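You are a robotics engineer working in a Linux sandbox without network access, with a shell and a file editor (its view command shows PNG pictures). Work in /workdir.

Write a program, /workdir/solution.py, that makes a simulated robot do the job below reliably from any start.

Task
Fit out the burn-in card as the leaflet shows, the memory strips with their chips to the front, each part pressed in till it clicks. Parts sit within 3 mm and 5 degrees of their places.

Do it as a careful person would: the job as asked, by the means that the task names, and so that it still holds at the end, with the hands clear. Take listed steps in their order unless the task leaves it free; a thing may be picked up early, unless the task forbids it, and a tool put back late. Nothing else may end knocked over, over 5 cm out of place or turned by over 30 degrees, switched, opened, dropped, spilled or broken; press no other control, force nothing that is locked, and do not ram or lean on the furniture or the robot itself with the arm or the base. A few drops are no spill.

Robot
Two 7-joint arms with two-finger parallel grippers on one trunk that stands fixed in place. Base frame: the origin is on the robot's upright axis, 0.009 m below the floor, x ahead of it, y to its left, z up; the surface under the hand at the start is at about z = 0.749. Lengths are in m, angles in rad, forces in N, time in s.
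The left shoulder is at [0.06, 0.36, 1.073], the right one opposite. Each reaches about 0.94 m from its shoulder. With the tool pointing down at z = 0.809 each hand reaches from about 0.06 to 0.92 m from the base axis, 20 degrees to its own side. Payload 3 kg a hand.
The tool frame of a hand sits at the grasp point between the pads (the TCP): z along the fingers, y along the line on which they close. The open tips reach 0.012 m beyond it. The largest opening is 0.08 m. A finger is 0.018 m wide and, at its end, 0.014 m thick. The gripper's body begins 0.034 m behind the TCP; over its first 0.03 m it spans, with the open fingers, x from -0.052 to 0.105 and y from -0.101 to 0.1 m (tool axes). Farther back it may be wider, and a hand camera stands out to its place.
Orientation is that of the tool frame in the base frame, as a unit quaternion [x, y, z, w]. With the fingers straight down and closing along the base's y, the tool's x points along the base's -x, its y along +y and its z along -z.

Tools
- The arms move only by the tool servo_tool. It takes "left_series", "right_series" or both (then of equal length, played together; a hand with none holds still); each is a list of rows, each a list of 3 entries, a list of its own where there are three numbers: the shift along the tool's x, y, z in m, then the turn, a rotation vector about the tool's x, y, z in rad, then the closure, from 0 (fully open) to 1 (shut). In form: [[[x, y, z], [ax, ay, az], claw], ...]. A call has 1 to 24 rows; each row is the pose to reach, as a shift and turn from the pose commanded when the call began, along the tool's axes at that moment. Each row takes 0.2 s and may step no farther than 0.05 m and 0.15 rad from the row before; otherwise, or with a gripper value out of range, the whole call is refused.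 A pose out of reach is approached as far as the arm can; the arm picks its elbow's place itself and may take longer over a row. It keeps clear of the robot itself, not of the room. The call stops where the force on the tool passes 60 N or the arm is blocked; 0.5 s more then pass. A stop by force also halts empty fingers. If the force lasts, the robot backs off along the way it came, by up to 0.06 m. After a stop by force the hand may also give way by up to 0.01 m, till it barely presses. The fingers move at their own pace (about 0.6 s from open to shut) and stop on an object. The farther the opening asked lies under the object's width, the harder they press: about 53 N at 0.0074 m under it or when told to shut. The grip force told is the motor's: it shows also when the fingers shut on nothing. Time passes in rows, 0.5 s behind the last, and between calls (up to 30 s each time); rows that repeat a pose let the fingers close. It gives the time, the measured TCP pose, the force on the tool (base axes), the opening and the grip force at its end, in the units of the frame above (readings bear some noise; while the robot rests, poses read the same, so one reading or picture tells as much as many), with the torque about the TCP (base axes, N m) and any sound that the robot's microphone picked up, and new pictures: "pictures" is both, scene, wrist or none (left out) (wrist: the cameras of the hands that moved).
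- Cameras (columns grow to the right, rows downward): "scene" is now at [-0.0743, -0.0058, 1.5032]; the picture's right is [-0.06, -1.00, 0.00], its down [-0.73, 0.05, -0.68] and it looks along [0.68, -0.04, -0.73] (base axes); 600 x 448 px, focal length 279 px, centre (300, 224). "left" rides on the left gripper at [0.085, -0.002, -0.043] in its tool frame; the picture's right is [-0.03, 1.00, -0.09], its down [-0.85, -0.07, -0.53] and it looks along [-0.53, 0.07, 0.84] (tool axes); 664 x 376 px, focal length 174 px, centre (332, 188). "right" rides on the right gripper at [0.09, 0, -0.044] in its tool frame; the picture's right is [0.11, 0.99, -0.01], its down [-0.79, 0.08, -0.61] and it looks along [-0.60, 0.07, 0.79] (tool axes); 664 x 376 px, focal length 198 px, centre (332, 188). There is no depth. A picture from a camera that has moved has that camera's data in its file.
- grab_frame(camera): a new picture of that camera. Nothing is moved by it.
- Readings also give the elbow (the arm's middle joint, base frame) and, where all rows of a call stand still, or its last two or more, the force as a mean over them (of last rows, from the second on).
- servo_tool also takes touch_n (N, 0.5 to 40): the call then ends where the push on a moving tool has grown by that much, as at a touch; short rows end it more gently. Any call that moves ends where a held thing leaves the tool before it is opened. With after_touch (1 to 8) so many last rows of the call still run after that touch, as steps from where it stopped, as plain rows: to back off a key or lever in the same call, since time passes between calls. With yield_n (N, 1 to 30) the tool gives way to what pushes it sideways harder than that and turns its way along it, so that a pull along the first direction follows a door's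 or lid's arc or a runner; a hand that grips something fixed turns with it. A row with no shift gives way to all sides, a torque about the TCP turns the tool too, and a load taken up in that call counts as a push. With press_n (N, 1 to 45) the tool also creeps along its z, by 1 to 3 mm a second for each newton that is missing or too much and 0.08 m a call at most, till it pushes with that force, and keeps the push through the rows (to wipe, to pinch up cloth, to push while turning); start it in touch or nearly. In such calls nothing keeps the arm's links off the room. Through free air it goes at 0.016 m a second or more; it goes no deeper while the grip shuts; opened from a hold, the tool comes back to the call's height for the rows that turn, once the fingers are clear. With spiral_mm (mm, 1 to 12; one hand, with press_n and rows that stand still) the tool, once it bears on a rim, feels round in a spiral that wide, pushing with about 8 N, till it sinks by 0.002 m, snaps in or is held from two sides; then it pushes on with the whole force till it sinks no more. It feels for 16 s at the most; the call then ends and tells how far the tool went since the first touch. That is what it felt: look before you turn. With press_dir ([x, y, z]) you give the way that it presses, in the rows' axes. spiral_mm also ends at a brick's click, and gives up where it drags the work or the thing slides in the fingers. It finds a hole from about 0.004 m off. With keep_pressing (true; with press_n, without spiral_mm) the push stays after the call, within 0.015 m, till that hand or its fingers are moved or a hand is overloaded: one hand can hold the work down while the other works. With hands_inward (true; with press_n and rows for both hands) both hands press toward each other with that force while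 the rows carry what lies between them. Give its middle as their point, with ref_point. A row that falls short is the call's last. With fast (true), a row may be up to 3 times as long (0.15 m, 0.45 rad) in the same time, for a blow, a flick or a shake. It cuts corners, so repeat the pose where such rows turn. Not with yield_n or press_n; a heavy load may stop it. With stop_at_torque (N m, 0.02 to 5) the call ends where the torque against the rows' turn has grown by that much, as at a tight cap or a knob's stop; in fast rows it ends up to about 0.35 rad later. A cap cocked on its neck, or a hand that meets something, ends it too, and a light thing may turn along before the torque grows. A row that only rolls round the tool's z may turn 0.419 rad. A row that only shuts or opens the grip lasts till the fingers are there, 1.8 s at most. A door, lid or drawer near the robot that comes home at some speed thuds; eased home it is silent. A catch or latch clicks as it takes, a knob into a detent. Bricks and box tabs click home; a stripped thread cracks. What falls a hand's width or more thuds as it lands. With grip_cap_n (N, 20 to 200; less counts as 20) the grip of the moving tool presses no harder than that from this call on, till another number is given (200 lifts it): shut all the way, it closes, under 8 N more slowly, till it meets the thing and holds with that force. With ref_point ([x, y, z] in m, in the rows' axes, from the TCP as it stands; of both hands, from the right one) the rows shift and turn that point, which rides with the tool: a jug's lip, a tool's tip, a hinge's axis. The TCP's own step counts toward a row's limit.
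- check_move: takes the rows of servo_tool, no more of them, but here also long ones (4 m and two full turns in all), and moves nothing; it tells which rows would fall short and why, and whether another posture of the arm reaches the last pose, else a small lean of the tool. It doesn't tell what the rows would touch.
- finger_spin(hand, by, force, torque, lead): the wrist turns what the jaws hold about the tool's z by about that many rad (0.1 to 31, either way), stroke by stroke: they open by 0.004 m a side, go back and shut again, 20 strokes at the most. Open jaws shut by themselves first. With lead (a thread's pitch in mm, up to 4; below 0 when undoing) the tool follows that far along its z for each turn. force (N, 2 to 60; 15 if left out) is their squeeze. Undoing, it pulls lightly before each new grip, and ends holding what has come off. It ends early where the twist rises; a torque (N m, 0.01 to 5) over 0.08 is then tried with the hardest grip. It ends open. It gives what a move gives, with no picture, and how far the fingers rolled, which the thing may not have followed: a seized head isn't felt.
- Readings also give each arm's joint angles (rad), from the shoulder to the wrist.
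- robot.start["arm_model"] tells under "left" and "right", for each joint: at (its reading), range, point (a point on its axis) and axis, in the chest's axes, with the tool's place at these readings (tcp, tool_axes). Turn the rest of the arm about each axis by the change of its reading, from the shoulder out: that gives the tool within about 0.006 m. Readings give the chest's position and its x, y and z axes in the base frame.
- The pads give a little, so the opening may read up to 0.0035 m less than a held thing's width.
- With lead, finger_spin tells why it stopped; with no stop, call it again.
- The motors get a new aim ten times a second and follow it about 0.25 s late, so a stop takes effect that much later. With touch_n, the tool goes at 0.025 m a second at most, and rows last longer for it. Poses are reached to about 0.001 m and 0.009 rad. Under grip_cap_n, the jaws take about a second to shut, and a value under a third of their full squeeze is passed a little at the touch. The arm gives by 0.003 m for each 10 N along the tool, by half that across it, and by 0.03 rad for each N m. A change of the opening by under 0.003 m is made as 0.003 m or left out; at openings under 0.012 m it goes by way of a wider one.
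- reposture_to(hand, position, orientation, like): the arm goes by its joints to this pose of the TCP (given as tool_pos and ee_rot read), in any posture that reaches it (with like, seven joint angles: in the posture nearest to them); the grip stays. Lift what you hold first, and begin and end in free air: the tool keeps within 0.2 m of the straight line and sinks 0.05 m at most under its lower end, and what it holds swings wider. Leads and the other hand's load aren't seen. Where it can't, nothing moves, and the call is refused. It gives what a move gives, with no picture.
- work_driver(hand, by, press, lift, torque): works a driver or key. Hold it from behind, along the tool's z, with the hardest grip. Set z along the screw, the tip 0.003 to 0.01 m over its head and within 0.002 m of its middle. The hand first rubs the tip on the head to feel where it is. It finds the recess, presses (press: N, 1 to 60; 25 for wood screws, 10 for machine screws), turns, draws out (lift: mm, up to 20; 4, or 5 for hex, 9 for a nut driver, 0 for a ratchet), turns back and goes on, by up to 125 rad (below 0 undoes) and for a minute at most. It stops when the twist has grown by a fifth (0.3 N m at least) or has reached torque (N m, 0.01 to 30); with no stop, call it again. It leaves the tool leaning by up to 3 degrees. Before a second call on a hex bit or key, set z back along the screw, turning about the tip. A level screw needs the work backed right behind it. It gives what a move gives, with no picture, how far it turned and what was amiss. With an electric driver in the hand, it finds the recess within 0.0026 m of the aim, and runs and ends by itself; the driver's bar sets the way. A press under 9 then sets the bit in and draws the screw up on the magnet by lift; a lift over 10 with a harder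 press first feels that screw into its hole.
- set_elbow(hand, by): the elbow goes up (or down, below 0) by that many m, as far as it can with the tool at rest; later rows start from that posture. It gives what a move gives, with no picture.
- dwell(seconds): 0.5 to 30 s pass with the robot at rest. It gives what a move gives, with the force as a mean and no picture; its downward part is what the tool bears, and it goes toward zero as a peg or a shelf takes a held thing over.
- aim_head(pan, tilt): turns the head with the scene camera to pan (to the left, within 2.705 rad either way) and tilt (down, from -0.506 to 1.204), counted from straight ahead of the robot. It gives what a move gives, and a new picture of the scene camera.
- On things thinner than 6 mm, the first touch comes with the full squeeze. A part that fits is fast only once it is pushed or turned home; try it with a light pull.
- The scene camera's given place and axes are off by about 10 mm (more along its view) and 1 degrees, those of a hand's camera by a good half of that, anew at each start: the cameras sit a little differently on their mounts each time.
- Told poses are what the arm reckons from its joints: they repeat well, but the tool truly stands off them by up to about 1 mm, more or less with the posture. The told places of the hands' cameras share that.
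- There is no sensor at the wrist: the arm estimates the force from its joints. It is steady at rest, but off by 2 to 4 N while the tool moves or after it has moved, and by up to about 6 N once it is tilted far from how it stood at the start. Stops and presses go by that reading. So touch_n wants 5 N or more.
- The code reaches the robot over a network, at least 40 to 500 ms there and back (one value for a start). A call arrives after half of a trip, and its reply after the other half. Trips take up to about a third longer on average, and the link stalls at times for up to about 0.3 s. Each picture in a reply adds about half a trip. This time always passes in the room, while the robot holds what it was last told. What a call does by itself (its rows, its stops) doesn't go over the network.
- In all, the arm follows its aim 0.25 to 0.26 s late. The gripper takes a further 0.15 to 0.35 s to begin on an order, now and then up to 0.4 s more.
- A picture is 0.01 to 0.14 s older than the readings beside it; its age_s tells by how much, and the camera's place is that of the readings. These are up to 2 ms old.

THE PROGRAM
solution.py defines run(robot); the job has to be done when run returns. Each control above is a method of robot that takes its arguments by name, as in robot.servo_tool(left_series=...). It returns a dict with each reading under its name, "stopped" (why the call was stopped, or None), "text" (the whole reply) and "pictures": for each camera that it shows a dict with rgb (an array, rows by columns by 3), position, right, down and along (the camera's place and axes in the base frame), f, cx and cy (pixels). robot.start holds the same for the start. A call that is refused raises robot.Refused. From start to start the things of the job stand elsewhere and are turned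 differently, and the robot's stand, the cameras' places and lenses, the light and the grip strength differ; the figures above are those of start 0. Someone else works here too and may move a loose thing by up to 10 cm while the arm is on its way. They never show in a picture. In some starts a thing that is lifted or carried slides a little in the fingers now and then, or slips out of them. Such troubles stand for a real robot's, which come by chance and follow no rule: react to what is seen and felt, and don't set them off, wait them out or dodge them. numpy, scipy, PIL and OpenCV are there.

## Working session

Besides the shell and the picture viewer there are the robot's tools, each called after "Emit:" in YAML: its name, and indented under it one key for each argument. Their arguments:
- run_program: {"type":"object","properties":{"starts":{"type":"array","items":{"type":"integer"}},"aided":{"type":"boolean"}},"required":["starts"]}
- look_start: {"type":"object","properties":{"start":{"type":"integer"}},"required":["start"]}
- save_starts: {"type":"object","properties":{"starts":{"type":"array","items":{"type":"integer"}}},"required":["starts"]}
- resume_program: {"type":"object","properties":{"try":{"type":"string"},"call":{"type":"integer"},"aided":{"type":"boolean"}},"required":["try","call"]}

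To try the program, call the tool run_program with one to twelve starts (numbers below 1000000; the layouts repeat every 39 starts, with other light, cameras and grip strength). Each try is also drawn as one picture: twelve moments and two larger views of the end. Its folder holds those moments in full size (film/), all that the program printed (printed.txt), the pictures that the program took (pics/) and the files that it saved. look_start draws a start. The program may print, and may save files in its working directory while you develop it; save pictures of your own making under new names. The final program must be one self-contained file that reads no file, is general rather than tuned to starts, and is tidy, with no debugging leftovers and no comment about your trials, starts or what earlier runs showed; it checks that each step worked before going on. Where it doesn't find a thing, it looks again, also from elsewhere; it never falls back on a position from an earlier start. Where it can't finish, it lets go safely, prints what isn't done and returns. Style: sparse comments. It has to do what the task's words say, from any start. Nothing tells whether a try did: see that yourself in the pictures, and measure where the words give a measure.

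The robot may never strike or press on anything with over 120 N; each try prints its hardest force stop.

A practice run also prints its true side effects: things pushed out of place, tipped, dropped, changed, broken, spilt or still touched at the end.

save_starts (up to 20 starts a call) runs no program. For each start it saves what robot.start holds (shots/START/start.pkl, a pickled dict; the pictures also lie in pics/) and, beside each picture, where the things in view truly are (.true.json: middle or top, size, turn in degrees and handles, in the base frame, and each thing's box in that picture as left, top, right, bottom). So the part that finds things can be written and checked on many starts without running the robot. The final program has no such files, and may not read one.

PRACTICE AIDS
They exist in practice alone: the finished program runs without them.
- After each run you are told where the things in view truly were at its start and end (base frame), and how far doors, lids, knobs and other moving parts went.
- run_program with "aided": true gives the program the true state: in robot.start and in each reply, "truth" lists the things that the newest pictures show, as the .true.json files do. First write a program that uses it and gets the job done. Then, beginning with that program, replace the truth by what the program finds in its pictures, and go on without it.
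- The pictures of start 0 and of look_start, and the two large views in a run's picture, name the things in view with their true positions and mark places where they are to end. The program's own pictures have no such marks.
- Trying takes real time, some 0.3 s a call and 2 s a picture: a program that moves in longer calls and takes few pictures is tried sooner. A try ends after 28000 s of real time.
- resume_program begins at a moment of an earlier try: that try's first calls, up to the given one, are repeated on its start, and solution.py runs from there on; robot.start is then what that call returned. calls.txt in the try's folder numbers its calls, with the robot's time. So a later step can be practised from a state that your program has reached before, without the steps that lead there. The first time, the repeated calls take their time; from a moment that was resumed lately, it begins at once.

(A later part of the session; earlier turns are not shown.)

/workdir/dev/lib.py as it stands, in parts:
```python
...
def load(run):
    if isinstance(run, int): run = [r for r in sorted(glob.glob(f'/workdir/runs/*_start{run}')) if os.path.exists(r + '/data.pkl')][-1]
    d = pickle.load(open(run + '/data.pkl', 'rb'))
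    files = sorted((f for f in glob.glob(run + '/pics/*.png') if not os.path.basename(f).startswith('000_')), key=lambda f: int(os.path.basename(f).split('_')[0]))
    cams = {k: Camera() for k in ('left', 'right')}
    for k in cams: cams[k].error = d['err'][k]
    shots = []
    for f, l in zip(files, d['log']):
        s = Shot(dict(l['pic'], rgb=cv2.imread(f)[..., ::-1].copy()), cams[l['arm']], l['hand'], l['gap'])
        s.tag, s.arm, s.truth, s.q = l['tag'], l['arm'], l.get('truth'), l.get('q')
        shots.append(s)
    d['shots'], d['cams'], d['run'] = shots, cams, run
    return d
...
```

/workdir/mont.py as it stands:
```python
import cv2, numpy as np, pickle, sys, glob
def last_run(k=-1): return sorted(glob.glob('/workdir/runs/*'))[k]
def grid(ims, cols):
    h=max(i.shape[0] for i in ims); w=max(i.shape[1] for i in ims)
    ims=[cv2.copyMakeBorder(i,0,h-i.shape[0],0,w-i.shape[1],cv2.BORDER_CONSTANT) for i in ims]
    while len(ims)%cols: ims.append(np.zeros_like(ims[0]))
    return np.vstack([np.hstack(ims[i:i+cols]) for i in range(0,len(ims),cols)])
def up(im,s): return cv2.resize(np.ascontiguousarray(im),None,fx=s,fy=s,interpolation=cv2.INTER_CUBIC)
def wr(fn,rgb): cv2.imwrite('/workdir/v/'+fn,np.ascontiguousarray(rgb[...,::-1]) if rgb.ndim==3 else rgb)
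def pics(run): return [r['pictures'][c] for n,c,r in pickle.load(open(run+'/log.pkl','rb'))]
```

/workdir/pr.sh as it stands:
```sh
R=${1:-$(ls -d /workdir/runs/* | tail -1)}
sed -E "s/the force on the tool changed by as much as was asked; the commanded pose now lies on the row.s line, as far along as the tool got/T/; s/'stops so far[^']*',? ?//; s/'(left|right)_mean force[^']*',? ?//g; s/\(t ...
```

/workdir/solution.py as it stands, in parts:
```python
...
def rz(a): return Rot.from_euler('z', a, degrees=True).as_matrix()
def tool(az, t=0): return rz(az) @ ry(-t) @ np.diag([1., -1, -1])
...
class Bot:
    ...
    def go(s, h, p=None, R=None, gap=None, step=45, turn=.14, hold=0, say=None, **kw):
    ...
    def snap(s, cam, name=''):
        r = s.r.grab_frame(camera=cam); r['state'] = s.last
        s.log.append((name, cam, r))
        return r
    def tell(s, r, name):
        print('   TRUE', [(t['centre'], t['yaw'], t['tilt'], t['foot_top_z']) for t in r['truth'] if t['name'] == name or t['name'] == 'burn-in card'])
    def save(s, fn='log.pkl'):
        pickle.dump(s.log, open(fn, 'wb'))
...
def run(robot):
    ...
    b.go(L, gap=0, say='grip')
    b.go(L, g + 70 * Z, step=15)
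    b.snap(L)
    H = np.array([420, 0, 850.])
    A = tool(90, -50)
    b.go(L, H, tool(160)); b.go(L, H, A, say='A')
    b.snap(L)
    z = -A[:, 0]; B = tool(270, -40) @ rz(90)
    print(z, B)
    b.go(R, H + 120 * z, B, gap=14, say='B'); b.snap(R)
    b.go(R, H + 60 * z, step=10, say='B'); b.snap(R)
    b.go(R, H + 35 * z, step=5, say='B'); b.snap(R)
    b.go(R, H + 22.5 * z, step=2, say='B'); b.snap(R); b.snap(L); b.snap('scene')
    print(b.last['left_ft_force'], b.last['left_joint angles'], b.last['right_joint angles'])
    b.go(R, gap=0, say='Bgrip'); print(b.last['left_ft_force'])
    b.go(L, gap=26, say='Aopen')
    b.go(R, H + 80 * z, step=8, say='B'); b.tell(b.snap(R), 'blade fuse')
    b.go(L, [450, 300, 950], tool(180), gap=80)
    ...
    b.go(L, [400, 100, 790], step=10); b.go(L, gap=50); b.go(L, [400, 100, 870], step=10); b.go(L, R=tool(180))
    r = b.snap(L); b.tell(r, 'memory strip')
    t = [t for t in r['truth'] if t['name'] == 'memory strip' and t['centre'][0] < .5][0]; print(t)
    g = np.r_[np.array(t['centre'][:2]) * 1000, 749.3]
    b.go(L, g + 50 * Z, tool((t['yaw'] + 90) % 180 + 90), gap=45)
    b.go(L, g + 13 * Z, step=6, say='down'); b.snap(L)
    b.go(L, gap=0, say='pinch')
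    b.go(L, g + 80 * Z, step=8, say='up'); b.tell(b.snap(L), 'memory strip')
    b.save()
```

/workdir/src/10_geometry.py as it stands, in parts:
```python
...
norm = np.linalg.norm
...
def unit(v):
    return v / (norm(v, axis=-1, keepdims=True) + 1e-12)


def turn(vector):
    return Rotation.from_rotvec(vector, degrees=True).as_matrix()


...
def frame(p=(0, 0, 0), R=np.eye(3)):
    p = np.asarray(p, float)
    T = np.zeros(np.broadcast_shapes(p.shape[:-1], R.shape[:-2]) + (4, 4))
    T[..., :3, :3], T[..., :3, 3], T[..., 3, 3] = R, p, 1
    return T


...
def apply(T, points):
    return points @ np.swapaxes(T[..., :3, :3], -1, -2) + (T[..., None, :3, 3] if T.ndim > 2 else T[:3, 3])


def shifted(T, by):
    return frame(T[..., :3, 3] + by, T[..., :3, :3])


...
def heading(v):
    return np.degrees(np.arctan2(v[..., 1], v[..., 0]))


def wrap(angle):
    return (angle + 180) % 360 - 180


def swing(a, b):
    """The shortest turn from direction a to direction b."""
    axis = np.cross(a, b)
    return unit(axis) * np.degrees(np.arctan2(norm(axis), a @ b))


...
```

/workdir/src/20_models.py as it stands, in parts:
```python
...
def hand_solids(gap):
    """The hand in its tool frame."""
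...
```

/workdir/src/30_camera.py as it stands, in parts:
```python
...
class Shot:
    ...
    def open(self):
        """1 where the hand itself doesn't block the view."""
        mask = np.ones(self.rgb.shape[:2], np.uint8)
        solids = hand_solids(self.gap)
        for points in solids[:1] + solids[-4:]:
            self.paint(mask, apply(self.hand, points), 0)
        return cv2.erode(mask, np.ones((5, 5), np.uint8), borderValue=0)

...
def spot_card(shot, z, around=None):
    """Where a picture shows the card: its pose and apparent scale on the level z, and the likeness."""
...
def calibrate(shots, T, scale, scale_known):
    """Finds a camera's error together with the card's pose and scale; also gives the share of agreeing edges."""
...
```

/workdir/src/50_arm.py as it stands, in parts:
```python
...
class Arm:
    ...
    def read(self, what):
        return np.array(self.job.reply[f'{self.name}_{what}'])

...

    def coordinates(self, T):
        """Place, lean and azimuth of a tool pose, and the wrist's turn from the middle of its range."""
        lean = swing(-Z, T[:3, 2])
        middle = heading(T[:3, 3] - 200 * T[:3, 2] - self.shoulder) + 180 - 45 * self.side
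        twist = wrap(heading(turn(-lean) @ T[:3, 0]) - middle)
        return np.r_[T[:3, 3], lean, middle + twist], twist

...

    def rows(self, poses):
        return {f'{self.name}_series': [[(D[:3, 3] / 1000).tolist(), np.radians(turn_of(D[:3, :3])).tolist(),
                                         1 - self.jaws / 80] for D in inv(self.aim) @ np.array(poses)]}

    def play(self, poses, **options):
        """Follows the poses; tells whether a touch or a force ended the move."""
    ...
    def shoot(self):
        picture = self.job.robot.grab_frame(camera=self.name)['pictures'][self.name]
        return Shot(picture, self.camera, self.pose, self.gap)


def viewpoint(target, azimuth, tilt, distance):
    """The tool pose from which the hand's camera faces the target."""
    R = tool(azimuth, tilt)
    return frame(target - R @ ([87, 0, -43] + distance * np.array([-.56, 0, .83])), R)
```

Emit:
run_program:
  starts: [0]
  aided: true

```text
start 0: the program ran to its end; ended at 89 s after 57 calls; force stops 1, the hardest at 60 N; side effects: bi strip3 is still touched; picture: runs/010_start0/film.png
truly, at the start (base frame, m): memory strip middle [0.664, 0.273, 0.771], turned -159.0 degrees; memory strip middle [0.672, 0.25, 0.771], turned -159.0 degrees; memory strip middle [0.681, 0.228, 0.771], turned -159.0 degrees; memory strip middle [0.689, 0.206, 0.771], turned -159.0 degrees; flash carrier middle [0.51, -0.148, 0.76], turned 131.0 degrees; flash carrier middle [0.805, -0.007, 0.76], turned 112.0 degrees; heat sink middle [0.514, 0.044, 0.76], turned 142.0 degrees; orange relay middle [0.557, -0.293, 0.757], turned -146.0 degrees; blade fuse middle [0.63, -0.255, 0.751], turned -171.0 degrees; blade fuse middle [0.473, -0.03, 0.751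], turned 144.0 degrees; bias link middle [0.778, -0.24, 0.754], turned 98.0 degrees; bias link middle [0.612, -0.144, 0.76], turned 146.0 degrees; cube sensor middle [0.583, 0.339, 0.767], turned -82.0 degrees; round sensor middle [0.575, 0.392, 0.77], turned -82.0 degrees; clamp thumb nut middle [0.642, 0.345, 0.764], turned -82.0 degrees; memory strip holder middle [0.677, 0.238, 0.757], turned -69.0 degrees
truly, at the end (base frame, m): memory strip middle [0.664, 0.273, 0.771], turned -159.0 degrees; memory strip middle [0.672, 0.25, 0.771], turned -159.0 degrees; memory strip middle [0.681, 0.228, 0.771], turned -159.0 degrees; memory strip middle [0.402, 0.106, 0.818], turned -179.0 degrees; flash carrier middle [0.51, -0.148, 0.76], turned 131.0 degrees; flash carrier middle [0.805, -0.007, 0.76], turned 112.0 degrees; heat sink middle [0.514, 0.044, 0.76], turned 142.0 degrees; orange relay middle [0.557, -0.293, 0.757], turned -146.0 degrees; blade fuse middle [0.63, -0.255, 0.751], turned -171.0 degrees; blade fuse middle [0.421, 0.1, 0.751], turned -18.0 degrees; bias link middle [0.778, -0.24, 0.754], turned 98.0 degrees; bias link middle [0.612, -0.144, 0.76], turned 146.0 degrees; scorched contact block middle [0.629, -0.322, 0.762], turned -91.0 degrees; spare part pad middle [0.634, -0.322, 0.752], turned -91.0 degrees; burn-in card middle [0.673, 0.032, 0.766], turned -91.0 degrees; pressure plate middle [0.603, -0.496, 0.798], turned -82.0 degrees
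[ 0.2 -0.   0.1] F [-0.4, -1.0, -0.7] op 0.0266 0.1 []
B right 31.4 at [419.9 -51.1 910.9] err [-0.1  0.3 -0.4] [ 0.1 -0.3  0. ] F [-0.4, 0.7, 0.2] op 0.0 41.3 []
   TRUE [([0.418, 0.09, 0.751], 8.0, 87, [0.748, 0.755]), ([0.673, 0.032, 0.766], -91.0, 0, [0.749, 0.783])]
   TRUE [([0.418, 0.09, 0.751], 8.0, 87, [0.748, 0.755])]
(array([449.7, -99.6, 899.7]), array([[-0.01, -1.  ,  0.  ],
       [-1.  ,  0.01,  0.  ],
       [-0.  , -0.  , -1.  ]]))
hover right 42.1 at [693.8 -49.8 803.9] err [-0.2 -0.  -0.1] [ 0.1 -0.1 -0.1] F [0.9, -1.2, -0.4] op 0.0 41.1 []
   TRUE [([0.418, 0.09, 0.751], 8.0, 87, [0.748, 0.755]), ([0.673, 0.032, 0.766], -91.0, 0, [0.749, 0.783])]
[693.99 -49.79 790.04]
touch right 46.9 at [694.2 -49.6 784.7] err [ 0.2  0.2 -0.3] [ 0.1 -0.1 -0.1] F [-1.1, -0.8, 1.7] op 0.0 41.1 []
push6 right 49.0 at [693.8 -49.4 783.2] err [0.8 0.8 4.5] [ 0.2 -0.3 -0.1] F [-0.3, 0.5, 9.2] op 0.0 40.7 []
push12 right 51.2 at [693.8 -49.4 783.2] err [ 2.4  1.2 12. ] [-0.  -0.3 -0.1] F [-3.7, -2.1, 21.5] op 0.0 40.5 []
push18 right 53.3 at [693.8 -49.4 783.2] err [ 3.6  1.7 18. ] [-0.  -0.6 -0.1] F [-5.3, -2.3, 31.4] op 0.0 41.0 []
push24 right 55.4 at [693.7 -49.4 783.2] err [ 4.6  2.3 24. ] [-0.  -1.  -0.1] F [-5.1, -3.6, 41.4] op 0.0 40.3 []
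   TRUE [([0.418, 0.09, 0.751], 8.0, 87, [0.748, 0.755]), ([0.673, 0.032, 0.766], -91.0, 0, [0.749, 0.783])]
   TRUE [([0.664, 0.273, 0.771], -159.0, 3, [0.755, 0.786]), ([0.672, 0.25, 0.771], -159.0, 0, [0.755, 0.786]), ([0.681, 0.228, 0.771], -159.0, 4, [0.755, 0.786]), ([0.401, 0.101, 0.753], -179.0, 83, [0.749, 0.758])]
{'name': 'memory strip', 'centre': [0.401, 0.101, 0.753], 'size': [0.132, 0.003, 0.031], 'yaw': -179.0, 'tilt': 83, 'foot_top_z': [0.749, 0.758]}
down left 84.3 at [400.7 100.9 761.9] err [-0.3 -0.1 -0.4] [0.2 0.1 0. ] F [1.3, -0.9, 1.4] op 0.0454 0.1 []
pinch left 86.1 at [400.2 100.4 766.6] err [-0.8 -0.6  4.3] [ 0.7  0.  -0.1] F [0.5, -2.0, 1.2] op 0.0168 53.1 ['stopped in row 1 (left hand): the force on the tool passed its limit at 60 N (the readings are from after the stop); the commanded pose is now the measured one']
up left 88.4 at [401.7 101.3 828.9] err [ 0.7  0.3 -0.4] [-0.1  0.1  0. ] F [1.2, 1.2, -1.1] op 0.0168 53.5 []
   TRUE [([0.664, 0.273, 0.771], -159.0, 3, [0.755, 0.786]), ([0.672, 0.25, 0.771], -159.0, 0, [0.755, 0.786]), ([0.681, 0.228, 0.771], -159.0, 4, [0.755, 0.786]), ([0.402, 0.106, 0.818], -179.0, 69, [0.811, 0.825]), ([0.673, 0.032, 0.766], -91.0, 0, [0.749, 0.783])]
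```

```bash
cd /workdir && sh pr.sh | cut -c1-260 | head -14; python -c "
from mont import *
P=pics(last_run())
wr('a.png',grid([P[k]['rgb'][:376] for k in (0,1,3,5,6,7,13,14,15)],3))"
```

```text
grip left 8.6 at [467.5 -37.6 762.7] err [0.2 0.2 0.1] [ 0.1 0.1 -0.2] F [0.1, -1.3, 0.7] op 0.0165 52.6 []
A left 15.9 at [420.1 -0.2 850.5] err [ 0.1 -0.2 0.5] [-0. 0. 0.] F [-0.1, -1.3, -0.9] op 0.0165 52.9 []
[-0. -0.64 0.77] [[-1. -0. 0. ]
 [ 0. 0.77 0.64]
 [-0. 0.64 -0.77]]
B right 19.5 at [420. -76.7 941.7] err [ 0. 0.4 -0.2] [-0.1 -0.1 -0.1] F [-1.6, -0.3, 0.4] op 0.014 0.0 []
B right 21.8 at [420.1 -38.6 895.7] err [ 0.1 -0. -0.3] [-0.1 -0.1 -0. ] F [0.2, -0.1, -0.5] op 0.014 0.1 []
B right 23.7 at [419.9 -22.3 877.1] err [-0.1 0.2 0.3] [-0.1 -0.2 -0.1] F [-0.8, -0.2, 0.6] op 0.014 0.2 []
B right 26.0 at [420.7 -17.7 870.7] err [ 0.7 -3.2 3.5] [-0.2 -0.2 -0.2] F [-0.8, -9.1, 11.2] op 0.014 0.2 []
[0.1, 5.4, -11.4] [-0.583, 0.932, 0.916, 2.498, -1.035, -0.199, -0.483] [0.939, 0.188, -0.227, 2.471, 1.618, 0.538, -0.752]
Bgrip right 28.0 at [421. -19.6 868.6] err [ 1. -5.1 1.4] [-0.1 -0.3 -0.2] F [-0.4, -13.0, 4.1] op 0.0 41.0 []
[-0.5, 10.0, -5.4]
Aopen left 29.1 at [420.5 0. 849.6] err [ 0.5 -0. -0.4] [ 0.2 -0. 0.1] F [-0.4, -1.0, -0.7] op 0.0266 0.1 []
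B right 31.4 at [419.9 -51.1 910.9] err [-0.1 0.3 -0.4] [ 0.1 -0.3 0. ] F [-0.4, 0.7, 0.2] op 0.0 41.3 []
```

View /workdir/v/a.png

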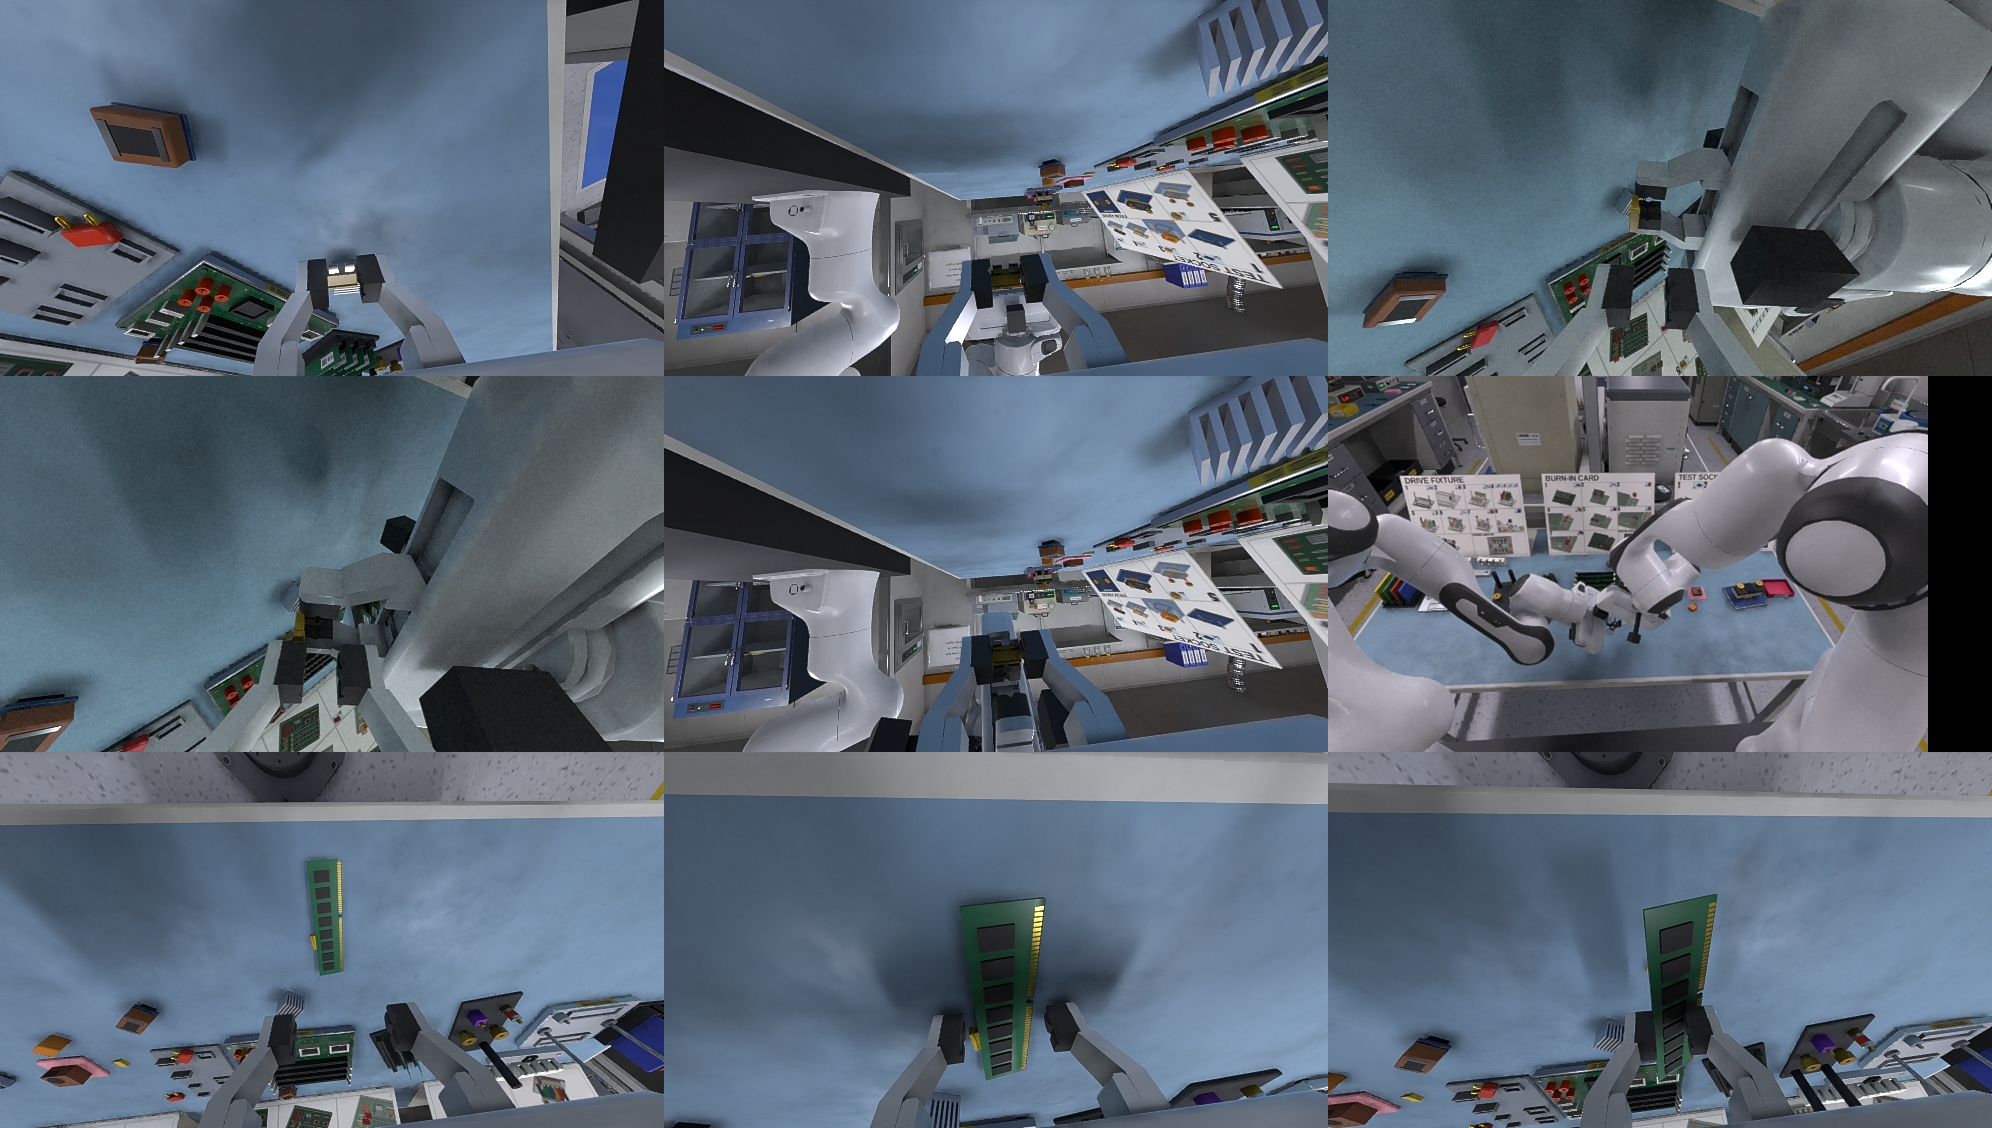

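```bash
cd /workdir && python - <<'EOF'
s=open('solution.py').read()
s=s.replace("    print(z, B)\n","    H = H + 11.2 * A[:, 2]\n")
s=s.replace("    b.save()\n","""    H = np.array([420, 0, 880.])
    sgn = 1
    A = tool(90, -50) @ rz(-90)
    b.go(L, H, tool(180)); b.go(L, H, A, say='A'); b.tell(b.snap(L), 'memory strip')
    z = -tool(90, -50)[:, 0]; B = tool(270, -40) @ rz(90)
    H = H + 11.4 * A[:, 2] + [-22, 0, 0]
    b.go(R, H + 120 * z, B, gap=14, say='B'); b.snap(R)
    b.go(R, H + 45 * z, step=10, say='B'); b.snap(R)
    for k in (35, 28, 22, 18):
        b.go(R, H + k * z, step=2, say='B', touch_n=8)
        if b.last['stopped']: break
    b.snap(R); b.snap(L); b.snap('scene')
    b.save()
""")
open('solution.py','w').write(s)
EOF
```

```text
(no output)
```

Emit:
run_program:
  starts: [0]
  aided: true

```text
start 0: the program ran to its end; ended at 97 s after 66 calls; force stops 0; side effects: bi strip3 is still touched; picture: runs/011_start0/film.png
truly, at the start (base frame, m): memory strip middle [0.664, 0.273, 0.771], turned -159.0 degrees; memory strip middle [0.672, 0.25, 0.771], turned -159.0 degrees; memory strip middle [0.681, 0.228, 0.771], turned -159.0 degrees; memory strip middle [0.689, 0.206, 0.771], turned -159.0 degrees; flash carrier middle [0.51, -0.148, 0.76], turned 131.0 degrees; flash carrier middle [0.805, -0.007, 0.76], turned 112.0 degrees; heat sink middle [0.514, 0.044, 0.76], turned 142.0 degrees; orange relay middle [0.557, -0.293, 0.757], turned -146.0 degrees; blade fuse middle [0.63, -0.255, 0.751], turned -171.0 degrees; blade fuse middle [0.473, -0.03, 0.751], turned 144.0 degrees; bias link middle [0.778, -0.24, 0.754], turned 98.0 degrees; bias link middle [0.612, -0.144, 0.76], turned 146.0 degrees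; cube sensor middle [0.583, 0.339, 0.767], turned -82.0 degrees; round sensor middle [0.575, 0.392, 0.77], turned -82.0 degrees; clamp thumb nut middle [0.642, 0.345, 0.764], turned -82.0 degrees; memory strip holder middle [0.677, 0.238, 0.757], turned -69.0 degrees
truly, at the end (base frame, m): memory strip middle [0.672, 0.25, 0.771], turned -159.0 degrees; memory strip middle [0.681, 0.228, 0.771], turned -159.0 degrees; memory strip middle [0.421, -0.002, 0.861], turned -179.0 degrees; flash carrier middle [0.51, -0.148, 0.76], turned 131.0 degrees; flash carrier middle [0.805, -0.007, 0.76], turned 112.0 degrees; heat sink middle [0.514, 0.044, 0.76], turned 142.0 degrees; orange relay middle [0.557, -0.293, 0.757], turned -146.0 degrees; blade fuse middle [0.694, -0.05, 0.774], turned 89.0 degrees; bias link middle [0.612, -0.144, 0.76], turned 146.0 degrees; burn-in card middle [0.673, 0.032, 0.766], turned -91.0 degrees; plug holder middle [0.701, -0.143, 0.757], turned -92.0 degrees; memory strip holder middle [0.677, 0.238, 0.757], turned -69.0 degrees; scorched contact block middle [0.629, -0.322, 0.762], turned -91.0 degrees; spare part pad middle [0.634, -0.322, 0.752], turned -91.0 degrees; peg board middle [0.638, 0.373, 0.76], turned -82.0 degrees
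49.7 788.5] err [0.2 0.1 3.5] [-0.  -0.2 -0.1] F [1.1, -1.1, 1.5] op 0.0039 52.9 ["stopped in row 18 (right hand): the force on the tool changed by as much as was asked; the commanded pose now lies on the row's line, as far along as the tool got"]
push6 right 48.5 at [694.2 -49.7 788.1] err [1.2 0.6 5.6] [ 0.1 -0.1  0. ] F [0.3, -1.2, 10.8] op 0.0039 52.8 []
push12 right 50.5 at [693.8 -49.8 787. ] err [ 2.   1.1 10.9] [ 0.1 -0.2  0. ] F [-1.8, -2.2, 20.0] op 0.0039 52.8 ['heard: snap']
   TRUE [([0.63, -0.255, 0.751], -171.0, 87, [0.748, 0.755]), ([0.694, -0.05, 0.774], 89.0, 0, [0.765, 0.784]), ([0.673, 0.032, 0.766], -91.0, 0, [0.749, 0.783])]
   TRUE [([0.664, 0.273, 0.771], -159.0, 3, [0.755, 0.786]), ([0.672, 0.25, 0.771], -159.0, 0, [0.755, 0.786]), ([0.681, 0.228, 0.771], -159.0, 4, [0.755, 0.786]), ([0.4, 0.097, 0.751], -179.0, 90, [0.749, 0.752])]
{'name': 'memory strip', 'centre': [0.4, 0.097, 0.751], 'size': [0.132, 0.003, 0.031], 'yaw': -179.0, 'tilt': 90, 'foot_top_z': [0.749, 0.752]}
down left 79.9 at [400.4  97.1 762.8] err [0.4 0.1 0.5] [ 0.  -0.1  0. ] F [1.0, -0.3, 0.8] op 0.0454 0.1 []
pinch left 81.8 at [400.4  97.2 762.9] err [0.4 0.2 0.6] [ 0.  -0.1  0. ] F [0.7, -0.2, 1.2] op 0.0126 53.1 []
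up left 84.3 at [400.1  97.5 829.3] err [0.1 0.5 0. ] [0. 0. 0.] F [1.2, -0.5, 0.2] op 0.0126 52.7 []
   TRUE [([0.664, 0.273, 0.771], -159.0, 3, [0.755, 0.786]), ([0.672, 0.25, 0.771], -159.0, 0, [0.755, 0.786]), ([0.681, 0.228, 0.771], -159.0, 4, [0.755, 0.786]), ([0.4, 0.1, 0.817], -179.0, 90, [0.816, 0.818]), ([0.673, 0.032, 0.766], -91.0, 0, [0.749, 0.783])]
A left 88.0 at [419.9  -0.  880.9] err [-0.1 -0.   0.9] [-0.1 -0.1  0.4] F [0.5, -0.2, -0.7] op 0.0126 52.9 []
   TRUE [([0.664, 0.273, 0.771], -159.0, 3, [0.755, 0.786]), ([0.672, 0.25, 0.771], -159.0, 0, [0.755, 0.786]), ([0.681, 0.228, 0.771], -159.0, 4, [0.755, 0.786]), ([0.42, -0.008, 0.87], -180.0, 40, [0.858, 0.883]), ([0.673, 0.032, 0.766], -91.0, 0, [0.749, 0.783])]
B right 91.8 at [398.3 -86.7 964.7] err [ 0.3 -0.8  0.1] [-0.1  0.3  0.1] F [0.8, -2.0, -0.3] op 0.0148 0.2 []
B right 94.3 at [400.7 -42.3 916.5] err [ 2.7 -4.6  9.4] [ 2.6 -0.8 -0.3] F [-3.1, -13.5, 20.7] op 0.0148 0.0 []
B right 96.3 at [401.4 -40.1 913.8] err [ 3.4 -8.9 14.3] [ 3.3 -0.9 -0.6] F [0.2, -2.6, -1.8] op 0.0148 0.1 ["stopped in row 6 (right hand): the force on the tool changed by as much as was asked (hand on the other arm); the commanded pose now lies on the row's line, as far along as the tool got"]
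```

```bash
cd /workdir && sh pr.sh | cut -c1-260 | head -18; python -c "
from mont import *
P=pics(last_run())
wr('a.png',grid([up(P[k]['rgb'][180:376,180:512],2) for k in (3,5,10,14,15,16)]+[P[k]['rgb'][:376] for k in (17,19,21)],3))"
```

```text
grip left 8.4 at [467.2 -37.4 762.6] err [-0.1 0.4 0. ] [ 0.2 -0.3 0.1] F [0.3, -1.5, 0.7] op 0.0165 52.8 []
A left 15.6 at [420.5 -0.5 850.5] err [ 0.5 -0.5 0.5] [-0. -0.1 0.1] F [0.3, -1.8, -2.2] op 0.0165 52.9 []
B right 19.1 at [419.6 -85.9 934.8] err [-0.4 -0.2 0.1] [-0.2 0.2 -0.2] F [1.0, -1.7, 1.5] op 0.014 0.1 []
B right 21.4 at [420.3 -46.7 888.5] err [ 0.3 0.4 -0.3] [-0.2 0.1 0. ] F [0.0, -2.1, 0.3] op 0.014 0.1 []
B right 23.6 at [420.6 -30.8 869.9] err [0.6 0.3 0.3] [-0.2 0. -0. ] F [0.1, 0.0, -0.4] op 0.014 0.0 []
B right 26.0 at [420.2 -22.8 859.9] err [ 0.2 0.2 -0.1] [-0.2 0.1 0. ] F [0.3, 0.5, 1.5] op 0.014 0.2 []
[0.1, -1.4, -0.7] [-0.578, 0.929, 0.916, 2.496, -1.045, -0.208, -0.468] [0.941, 0.211, -0.241, 2.471, 1.641, 0.557, -0.789]
Bgrip right 28.0 at [419.9 -22.4 859.9] err [-0.1 0.6 -0.1] [-0.2 -0. 0.1] F [-1.0, -0.1, 1.1] op 0.0039 52.7 []
[0.6, -1.6, -0.7]
Aopen left 29.1 at [419.8 0.1 849.6] err [-0.2 0.1 -0.4] [ 0.2 -0. -0.1] F [0.0, -1.5, -0.4] op 0.0266 0.0 []
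B right 31.4 at [420.2 -59.7 904. ] err [ 0.2 0.3 -0.1] [-0.2 0.1 0. ] F [-0.7, -0.5, 0.0] op 0.0039 52.6 []
 TRUE [([0.63, -0.255, 0.751], -171.0, 87, [0.748, 0.755]), ([0.42, -0.052, 0.894], -1.0, 38, [0.885, 0.903]), ([0.673, 0.032, 0.766], -91.0, 0, [0.749, 0.783])]
 TRUE [([0.63, -0.255, 0.751], -171.0, 87, [0.748, 0.755]), ([0.451, -0.1, 0.887], 89.0, 2, [0.878, 0.897])]
(array([ 450.4, -100.3, 899.6]), array([[-0.02, -1. , -0. ],
 [-1. , 0.02, 0. ],
 [-0. , 0. , -1. ]]))
hover right 41.9 at [693.8 -49.2 804.5] err [-0.2 0.6 0.5] [-0. -0.2 -0. ] F [0.9, -0.9, 0.4] op 0.0039 52.8 []
 TRUE [([0.63, -0.255, 0.751], -171.0, 87, [0.748, 0.755]), ([0.694, -0.049, 0.792], 89.0, 2, [0.782, 0.801]), ([0.673, 0.032, 0.766], -91.0, 0, [0.749, 0.783])]
```

View /workdir/v/a.png

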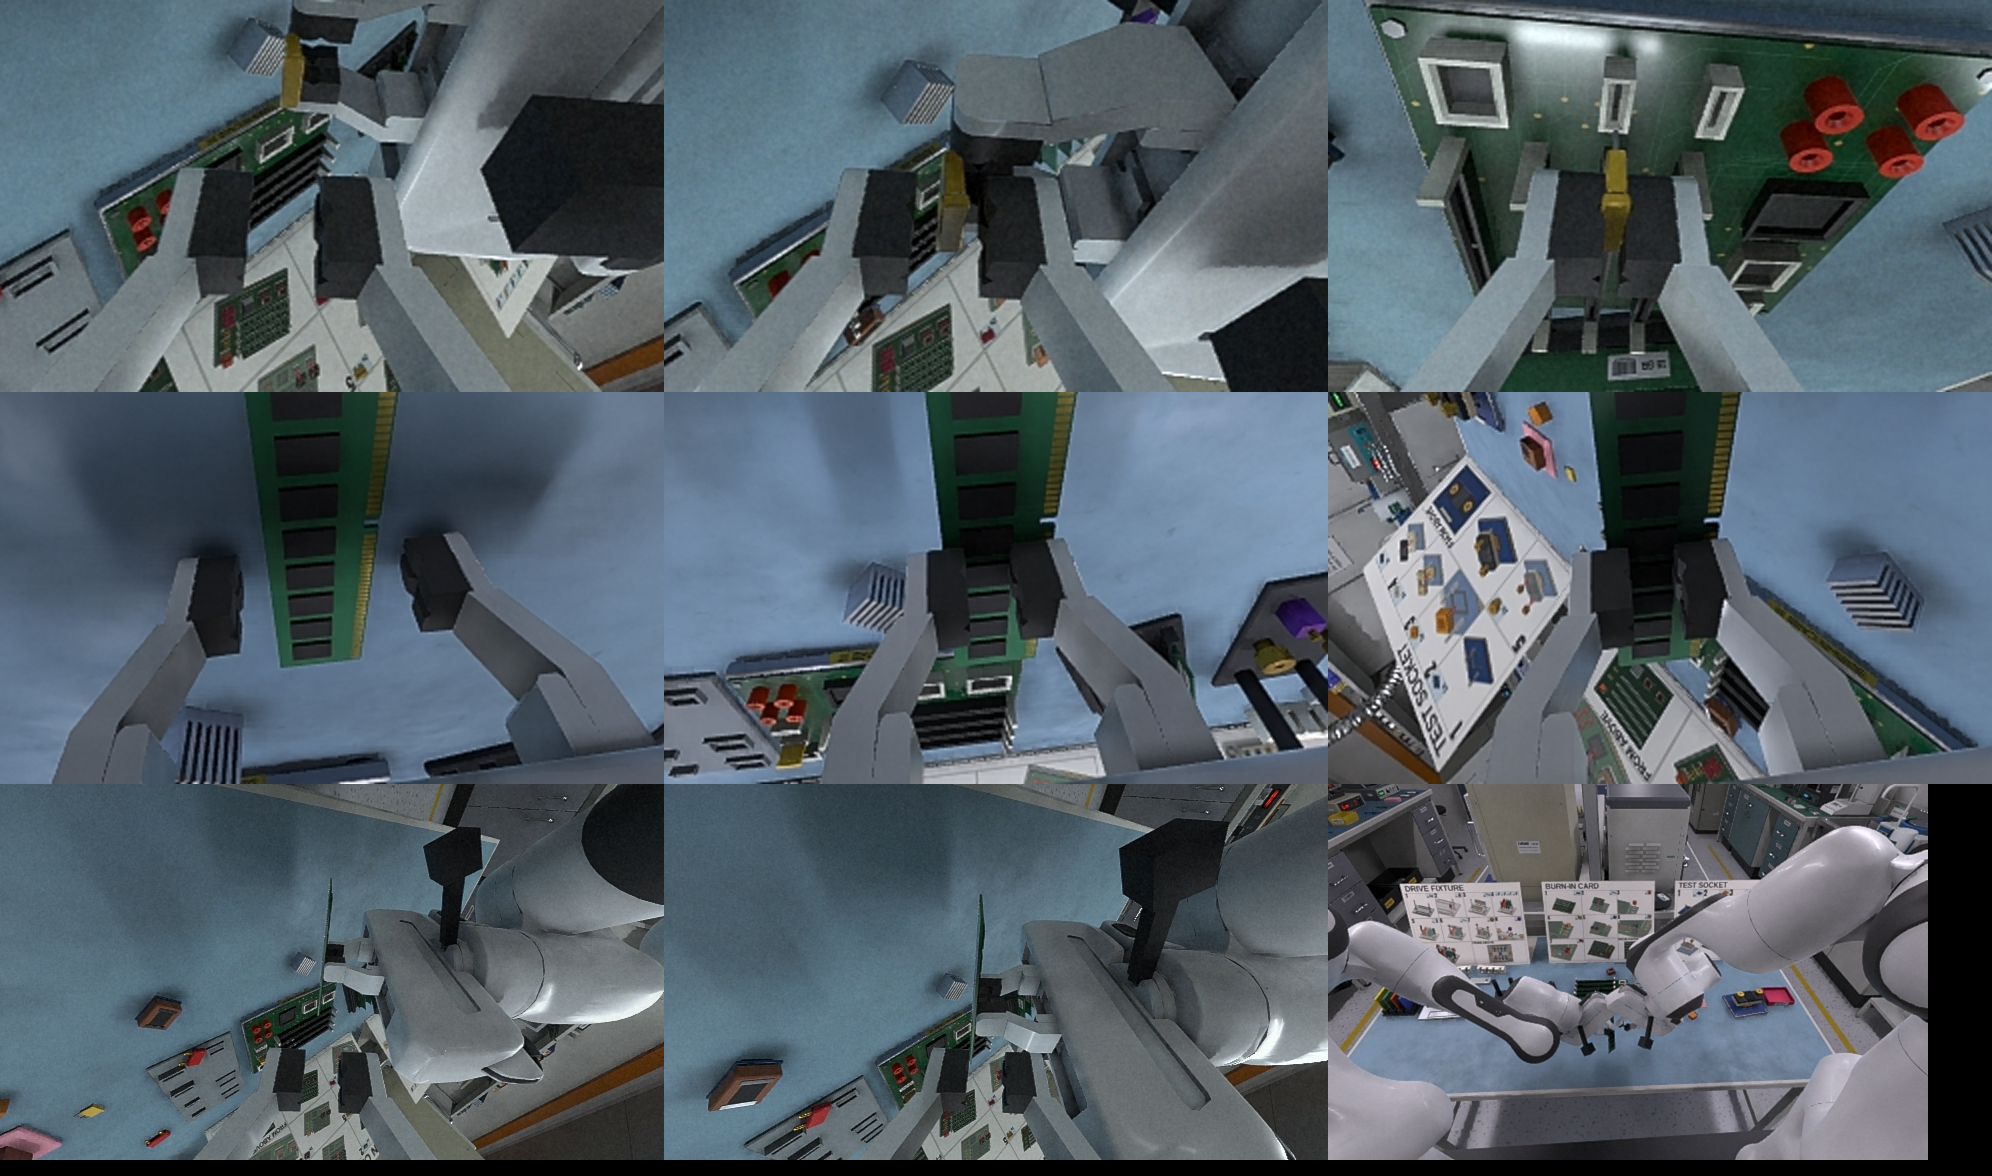

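```bash
cd /workdir
cat > dev/t.py <<'EOF'
from lib import *
def joints(side,T):
    z=T[...,:3,2]; back=T[...,:3,3]-207*z-[60,360*side,1073]
    out=unit(back*[1,1,0])
    for _ in range(5):
        wrist=back-88*out; d=norm(wrist,axis=-1); ahead=unit(wrist*[1,1,0])
        dip=(np.arccos(np.clip((d*d+47624)/(785.6*d),-1,1))+.212-np.arcsin(wrist[...,2]/d))[...,None]
        fore=ahead*np.cos(dip)-Z*np.sin(dip); across=np.cross(Z,ahead)
        hinge=unit(np.cross(fore,z)+REG*across)
        out=unit(np.cross(z,hinge))
    dot=lambda a,b:(a*b).sum(-1)
    q5=np.degrees(np.arctan2(dot(np.cross(across,hinge),fore),dot(across,hinge)))*-side
    q6=np.degrees(np.arctan2(dot(np.cross(fore,z),hinge),dot(fore,z)))
    x=-T[...,:3,0]
    q7=np.degrees(np.arctan2(dot(np.cross(out,x),z),dot(out,x)))*-side
    return d,q5,q6,wrap(q7+45)-45
for REG in (0,.1,.25):
  E=[]
  for st in (39,11):
    d=load(st)
    for s in d['shots']:
        j=joints(1 if s.arm=='left' else -1,s.hand); q=np.degrees(s.q)
        E.append(np.r_[j,q[2:]])
  E=np.array(E); print(REG,np.percentile(abs(E[:,3]-E[:,8]),[50,80,90,97,100]))
print(E[np.argsort(-abs(E[:,3]-E[:,8]))[:14]].round(0)); print(E[np.argsort(E[:,0])[[0,1,2,-2,-1]]].round(0))
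EOF
cd dev && python t.py
```

```text
0 [ 7.74 14.89 19.03 54.88 93.61]
0.1 [ 8.11 14.59 17.31 22.27 66.31]
0.25 [ 8.16 18.16 21.45 29.61 48.36]
[[ 524.  -16.   -4. -160.   18.  105.  -77.    8. -111.]
 [ 503.  -21.   -6. -155.   10.  109.  -78.    3. -107.]
 [ 501.  -19.   -6. -157.    2.  111.  -68.   -0. -114.]
 [ 348.  -46.    3. -116.   -1.  142.  -81.    7.  -86.]
 [ 363.  -43.    3. -119.   -4.  140.  -77.    7.  -89.]
 [ 378.  -40.    4. -122.    0.  137.  -74.    8.  -93.]
 [ 431.  -34.    6. -128.   10.  128.  -67.   12. -100.]
 [ 510.  -26.   11. -136.   18.  112.  -61.   19. -109.]
 [ 463.  -46.   -5. -129.  -11.  117.  -76.   -6. -103.]
 [ 502.  -27.   10. -135.   13.  114.  -58.   16. -110.]
 [ 549.   -0.   40. -160.   44.  105.  -39.   48. -136.]
 [ 472.  -28.    8. -134.    5.  121.  -56.   12. -110.]
 [ 521.   -0.   37. -160.   39.  113.  -34.   43. -138.]
 [ 496.  -27.   10. -135.    5.  117.  -52.   14. -114.]]
[[ 348.  -46.    3. -116.   -1.  142.  -81.    7.  -86.]
 [ 363.  -43.    3. -119.   -4.  140.  -77.    7.  -89.]
 [ 378.  -40.    4. -122.    0.  137.  -74.    8.  -93.]
 [ 704.   -0.   90.    0.   -2.   50.    1.   90.   -1.]
 [ 705.   -0.   79.   -0.   11.   50.  -10.   80.    3.]]
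```

```bash
cd /workdir && python - <<'EOF'
s=open('src/50_arm.py').read()
a=s.index("    def coordinates"); b=s.index("    def rows")
s=s[:a]+'''    def posture(self, T):
        """With the elbow up: the wrist's distance from the shoulder, its bend, and its twist from mid-range."""
        z = T[..., :3, 2]
        back = T[..., :3, 3] - 207 * z - self.shoulder
        out = unit(back * [1, 1, 0])
        for _ in range(4):
            wrist = back - 88 * out
            stretch, ahead = norm(wrist, axis=-1, keepdims=True), unit(wrist * [1, 1, 0])
            dip = np.arccos(np.minimum((stretch ** 2 + 47624) / (786 * stretch), 1)) + .21 - np.arcsin(unit(wrist)[..., 2:])
            forearm = ahead * np.cos(dip) - Z * np.sin(dip)
            hinge = unit(np.cross(forearm, z) + .06 * np.cross(Z, ahead))
            out = unit(np.cross(z, hinge))
        return stretch[..., 0], angle(forearm, z, hinge), wrap(45 - self.side * angle(out, -T[..., :3, 0], z))

    def strain(self, T):
        """0 for an easy pose, over 1 for one that is likely out of reach."""
        stretch, bend, twist = self.posture(T)
        return np.max([0 * bend, (stretch - 670) / 42, (360 - stretch) / 90, (abs(twist) - 120) / 36, (25 - bend) / 45], 0)

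    def coordinates(self, T):
        """Place, lean and azimuth of a tool pose, the azimuth counted the way that the wrist winds."""
        lean = swing(-Z, T[:3, 2])
        rough = heading(T[:3, 3] - 200 * T[:3, 2] - self.shoulder) + 180 + self.side * (self.posture(T)[2] - 45)
        return np.r_[T[:3, 3], lean, rough + wrap(heading(turn(-lean) @ T[:3, 0]) - rough)]

    def line(self, start, goal, step=40):
        a = self.coordinates(start)
        d = self.coordinates(goal) - a
        count = int(max(norm(d[:3]) / step, (norm(d[3:6]) + abs(d[6])) / 7.5)) + 1
        return [frame(c[:3], turn(c[3:6]) @ tool(c[6])) for c in a + np.outer(np.arange(1, count + 1) / count, d)]

'''+s[b:]
open('src/50_arm.py','w').write(s)
s=open('src/10_geometry.py').read()
s=s.replace('''def wrap(angle):
    return (angle + 180) % 360 - 180
''','''def wrap(degrees):
    return (degrees + 180) % 360 - 180


def angle(a, b, axis):
    return np.degrees(np.arctan2((np.cross(a, b) * axis).sum(-1), (a * b).sum(-1)))
''')
open('src/10_geometry.py','w').write(s)
EOF
cat > dev/collect.py <<'EOF'


import pickle, time
class Job:
    def __init__(s, robot):
        s.robot, s.reply = robot, robot.start
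        s.left, s.right = Arm(s, 'left', 1), Arm(s, 'right', -1)
    def note(s, r):
        s.reply = r
        return r

def run(robot):
    job = Job(robot); L, R = job.left, job.right
    log = []; things = []
    def shoot(arm, tag):
        r = robot.grab_frame(camera=arm.name); p = r['pictures'][arm.name]
        for t in r['truth']:
            if not any(o['name'] == t['name'] and norm(np.subtract(o['centre'], t['centre'])) < .004 for o in things): things.append(t)
        log.append(dict(tag=tag, arm=arm.name, pic={k: v for k, v in p.items() if k != 'rgb'}, hand=arm.pose, gap=arm.gap, truth=r['truth'], q=arm.read('joint angles')))
        return Shot(p, arm.camera, arm.pose, arm.gap)
    def pair(arm, tag, base):
        s = shoot(arm, tag)
        go(arm, arm.aim @ frame(Y * base), False)
        return s, shoot(arm, tag)
    def go(arm, T, check=True):
        path = arm.line(arm.aim, T)
        if check:
            if arm.strain(T) > 1: return False
            r = robot.check_move(**arm.rows(path[::-1][::int(np.ceil(len(path) / 24))][::-1]))
            if 'short by' in r['text']:
                print('short', np.round(arm.posture(T)), r['text'].split('(row')[1][:28]); return False
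        arm.play(path + [T] * 2)
        return True
    for arm in (L, R):
        for y in ((60, 250, 440) if arm is L else (440, 250, 60)):
            go(arm, frame([480 + (440 - y) / 6, y * arm.side, 1070], tool(180, 8)), False)
            first = pair(arm, 'high', 45)[0]
        if arm is L: go(L, L.home, False)
        if arm is L: go(R, R.home, False)
    card, scale, like = spot_card(first, 755)
    scale = .97
    try:
      for arm in (R, L):
        mid = heading(card[:3, 3] - arm.shoulder) + 180 - 45 * arm.side
        shots = []
        for tw, tilts, D in ((-45, (-25, -15), 215), (-45, (5, -5, -15), 330), (-45, (20, 10, 0, -10), 150), (-130, (25, 15, 5, -5), 195), (-130, (-15,), 215), (40, (-22,), 215), (40, (22, 10, 0), 150), (130, (35,), 300), (130, (35,), 160), (130, (5, 15), 195)):
            for t in tilts:
                if go(arm, viewpoint(card[:3, 3], mid - arm.side * tw, t, D)):
                    shots.append(shoot(arm, 'cal')); break
        card, scale, share = calibrate(shots, card, scale, False)
        print('cal', arm.name, len(shots), card[:3, 3].round(2), heading(card[:3, 0]).round(2), scale.round(4), share.round(2), arm.camera.error.round(2))
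        table = card[2, 3] - BOARD * scale
        spots = [(60, 150), (230, 150), (400, 130), (400, -30), (200, 0), (60, -200), (230, -200), (400, -200)] if arm is R else [(-100, 150), (-280, 80), (-280, -60), (-120, -200)]
        for x, y in spots:
            p = apply(card, np.array([x, y, -BOARD])); h = heading(p - arm.shoulder)
            for az, t in ([(h + 20 * arm.side, 30)] if y > -100 else []) + [(h + 180, 25), (h + 180, 10), (h + 180, 0)]:
                if go(arm, viewpoint(p, az, t, 245)): pair(arm, 'survey', 32); break
        names = ('flash carrier', 'heat sink', 'orange relay', 'blade fuse', 'bias link', 'memory strip holder')
        for n, th in enumerate(list(things)):
            p = np.array(th['centre']) * 1000
            if th['name'] not in names or (p[1] > 60 or 'holder' in th['name']) != (arm is L): continue
            h = heading(p - arm.shoulder); D = 170 if 'holder' in th['name'] else 155
            cands = [viewpoint(p, h + az, t, D) @ frame(-Y * 11) for az in range(0, 360, 20) for t in (-15, 0, 15, 30, 45)]
            cands = [T for T in cands if arm.strain(T) < .6 and apply(T, np.vstack(hand_solids(80)))[:, 2].min() > table + 72]
            done = []
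            while cands and len(done) < 4:
                sight = lambda T: T[:3, :3] @ [-.56, 0, .83]
                k = int(np.argmax([min([norm(sight(T) - d) for d in done] + [.9]) - abs(arm.posture(T)[2]) / 900 - norm(arm.coordinates(T)[3:6]) / 90 for T in cands]))
                T = cands.pop(k)
                if go(arm, T): pair(arm, (th['name'], n, th['centre']), 22); done.append(sight(T))
            go(arm, shifted(arm.aim, 40 * Z), False)
        go(arm, shifted(arm.aim, 60 * Z), False)
        go(arm, arm.home, False)
      cv2.imwrite('leaflet.png', robot.grab_frame(camera='scene')['pictures']['scene']['rgb'][..., ::-1])
    finally:
        pickle.dump(dict(log=log, card=card, scale=scale, err={a.name: a.camera.error for a in (L, R)}, things=things), open('data.pkl', 'wb'))
EOF
sed -i 's/^    for arm in (L, R):\n        for y/XX/' dev/collect.py
python - <<'EOF'
s=open('/workdir/dev/collect.py').read()
s=s.replace("    for arm in (L, R):\n        for y","    go(R, R.home, False)\n    for arm in (L, R):\n        for y").replace("        if arm is L: go(R, R.home, False)\n","")
open('/workdir/dev/collect.py','w').write(s)
EOF
cat src/*.py dev/collect.py > solution.py
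```

```text
(no output)
```

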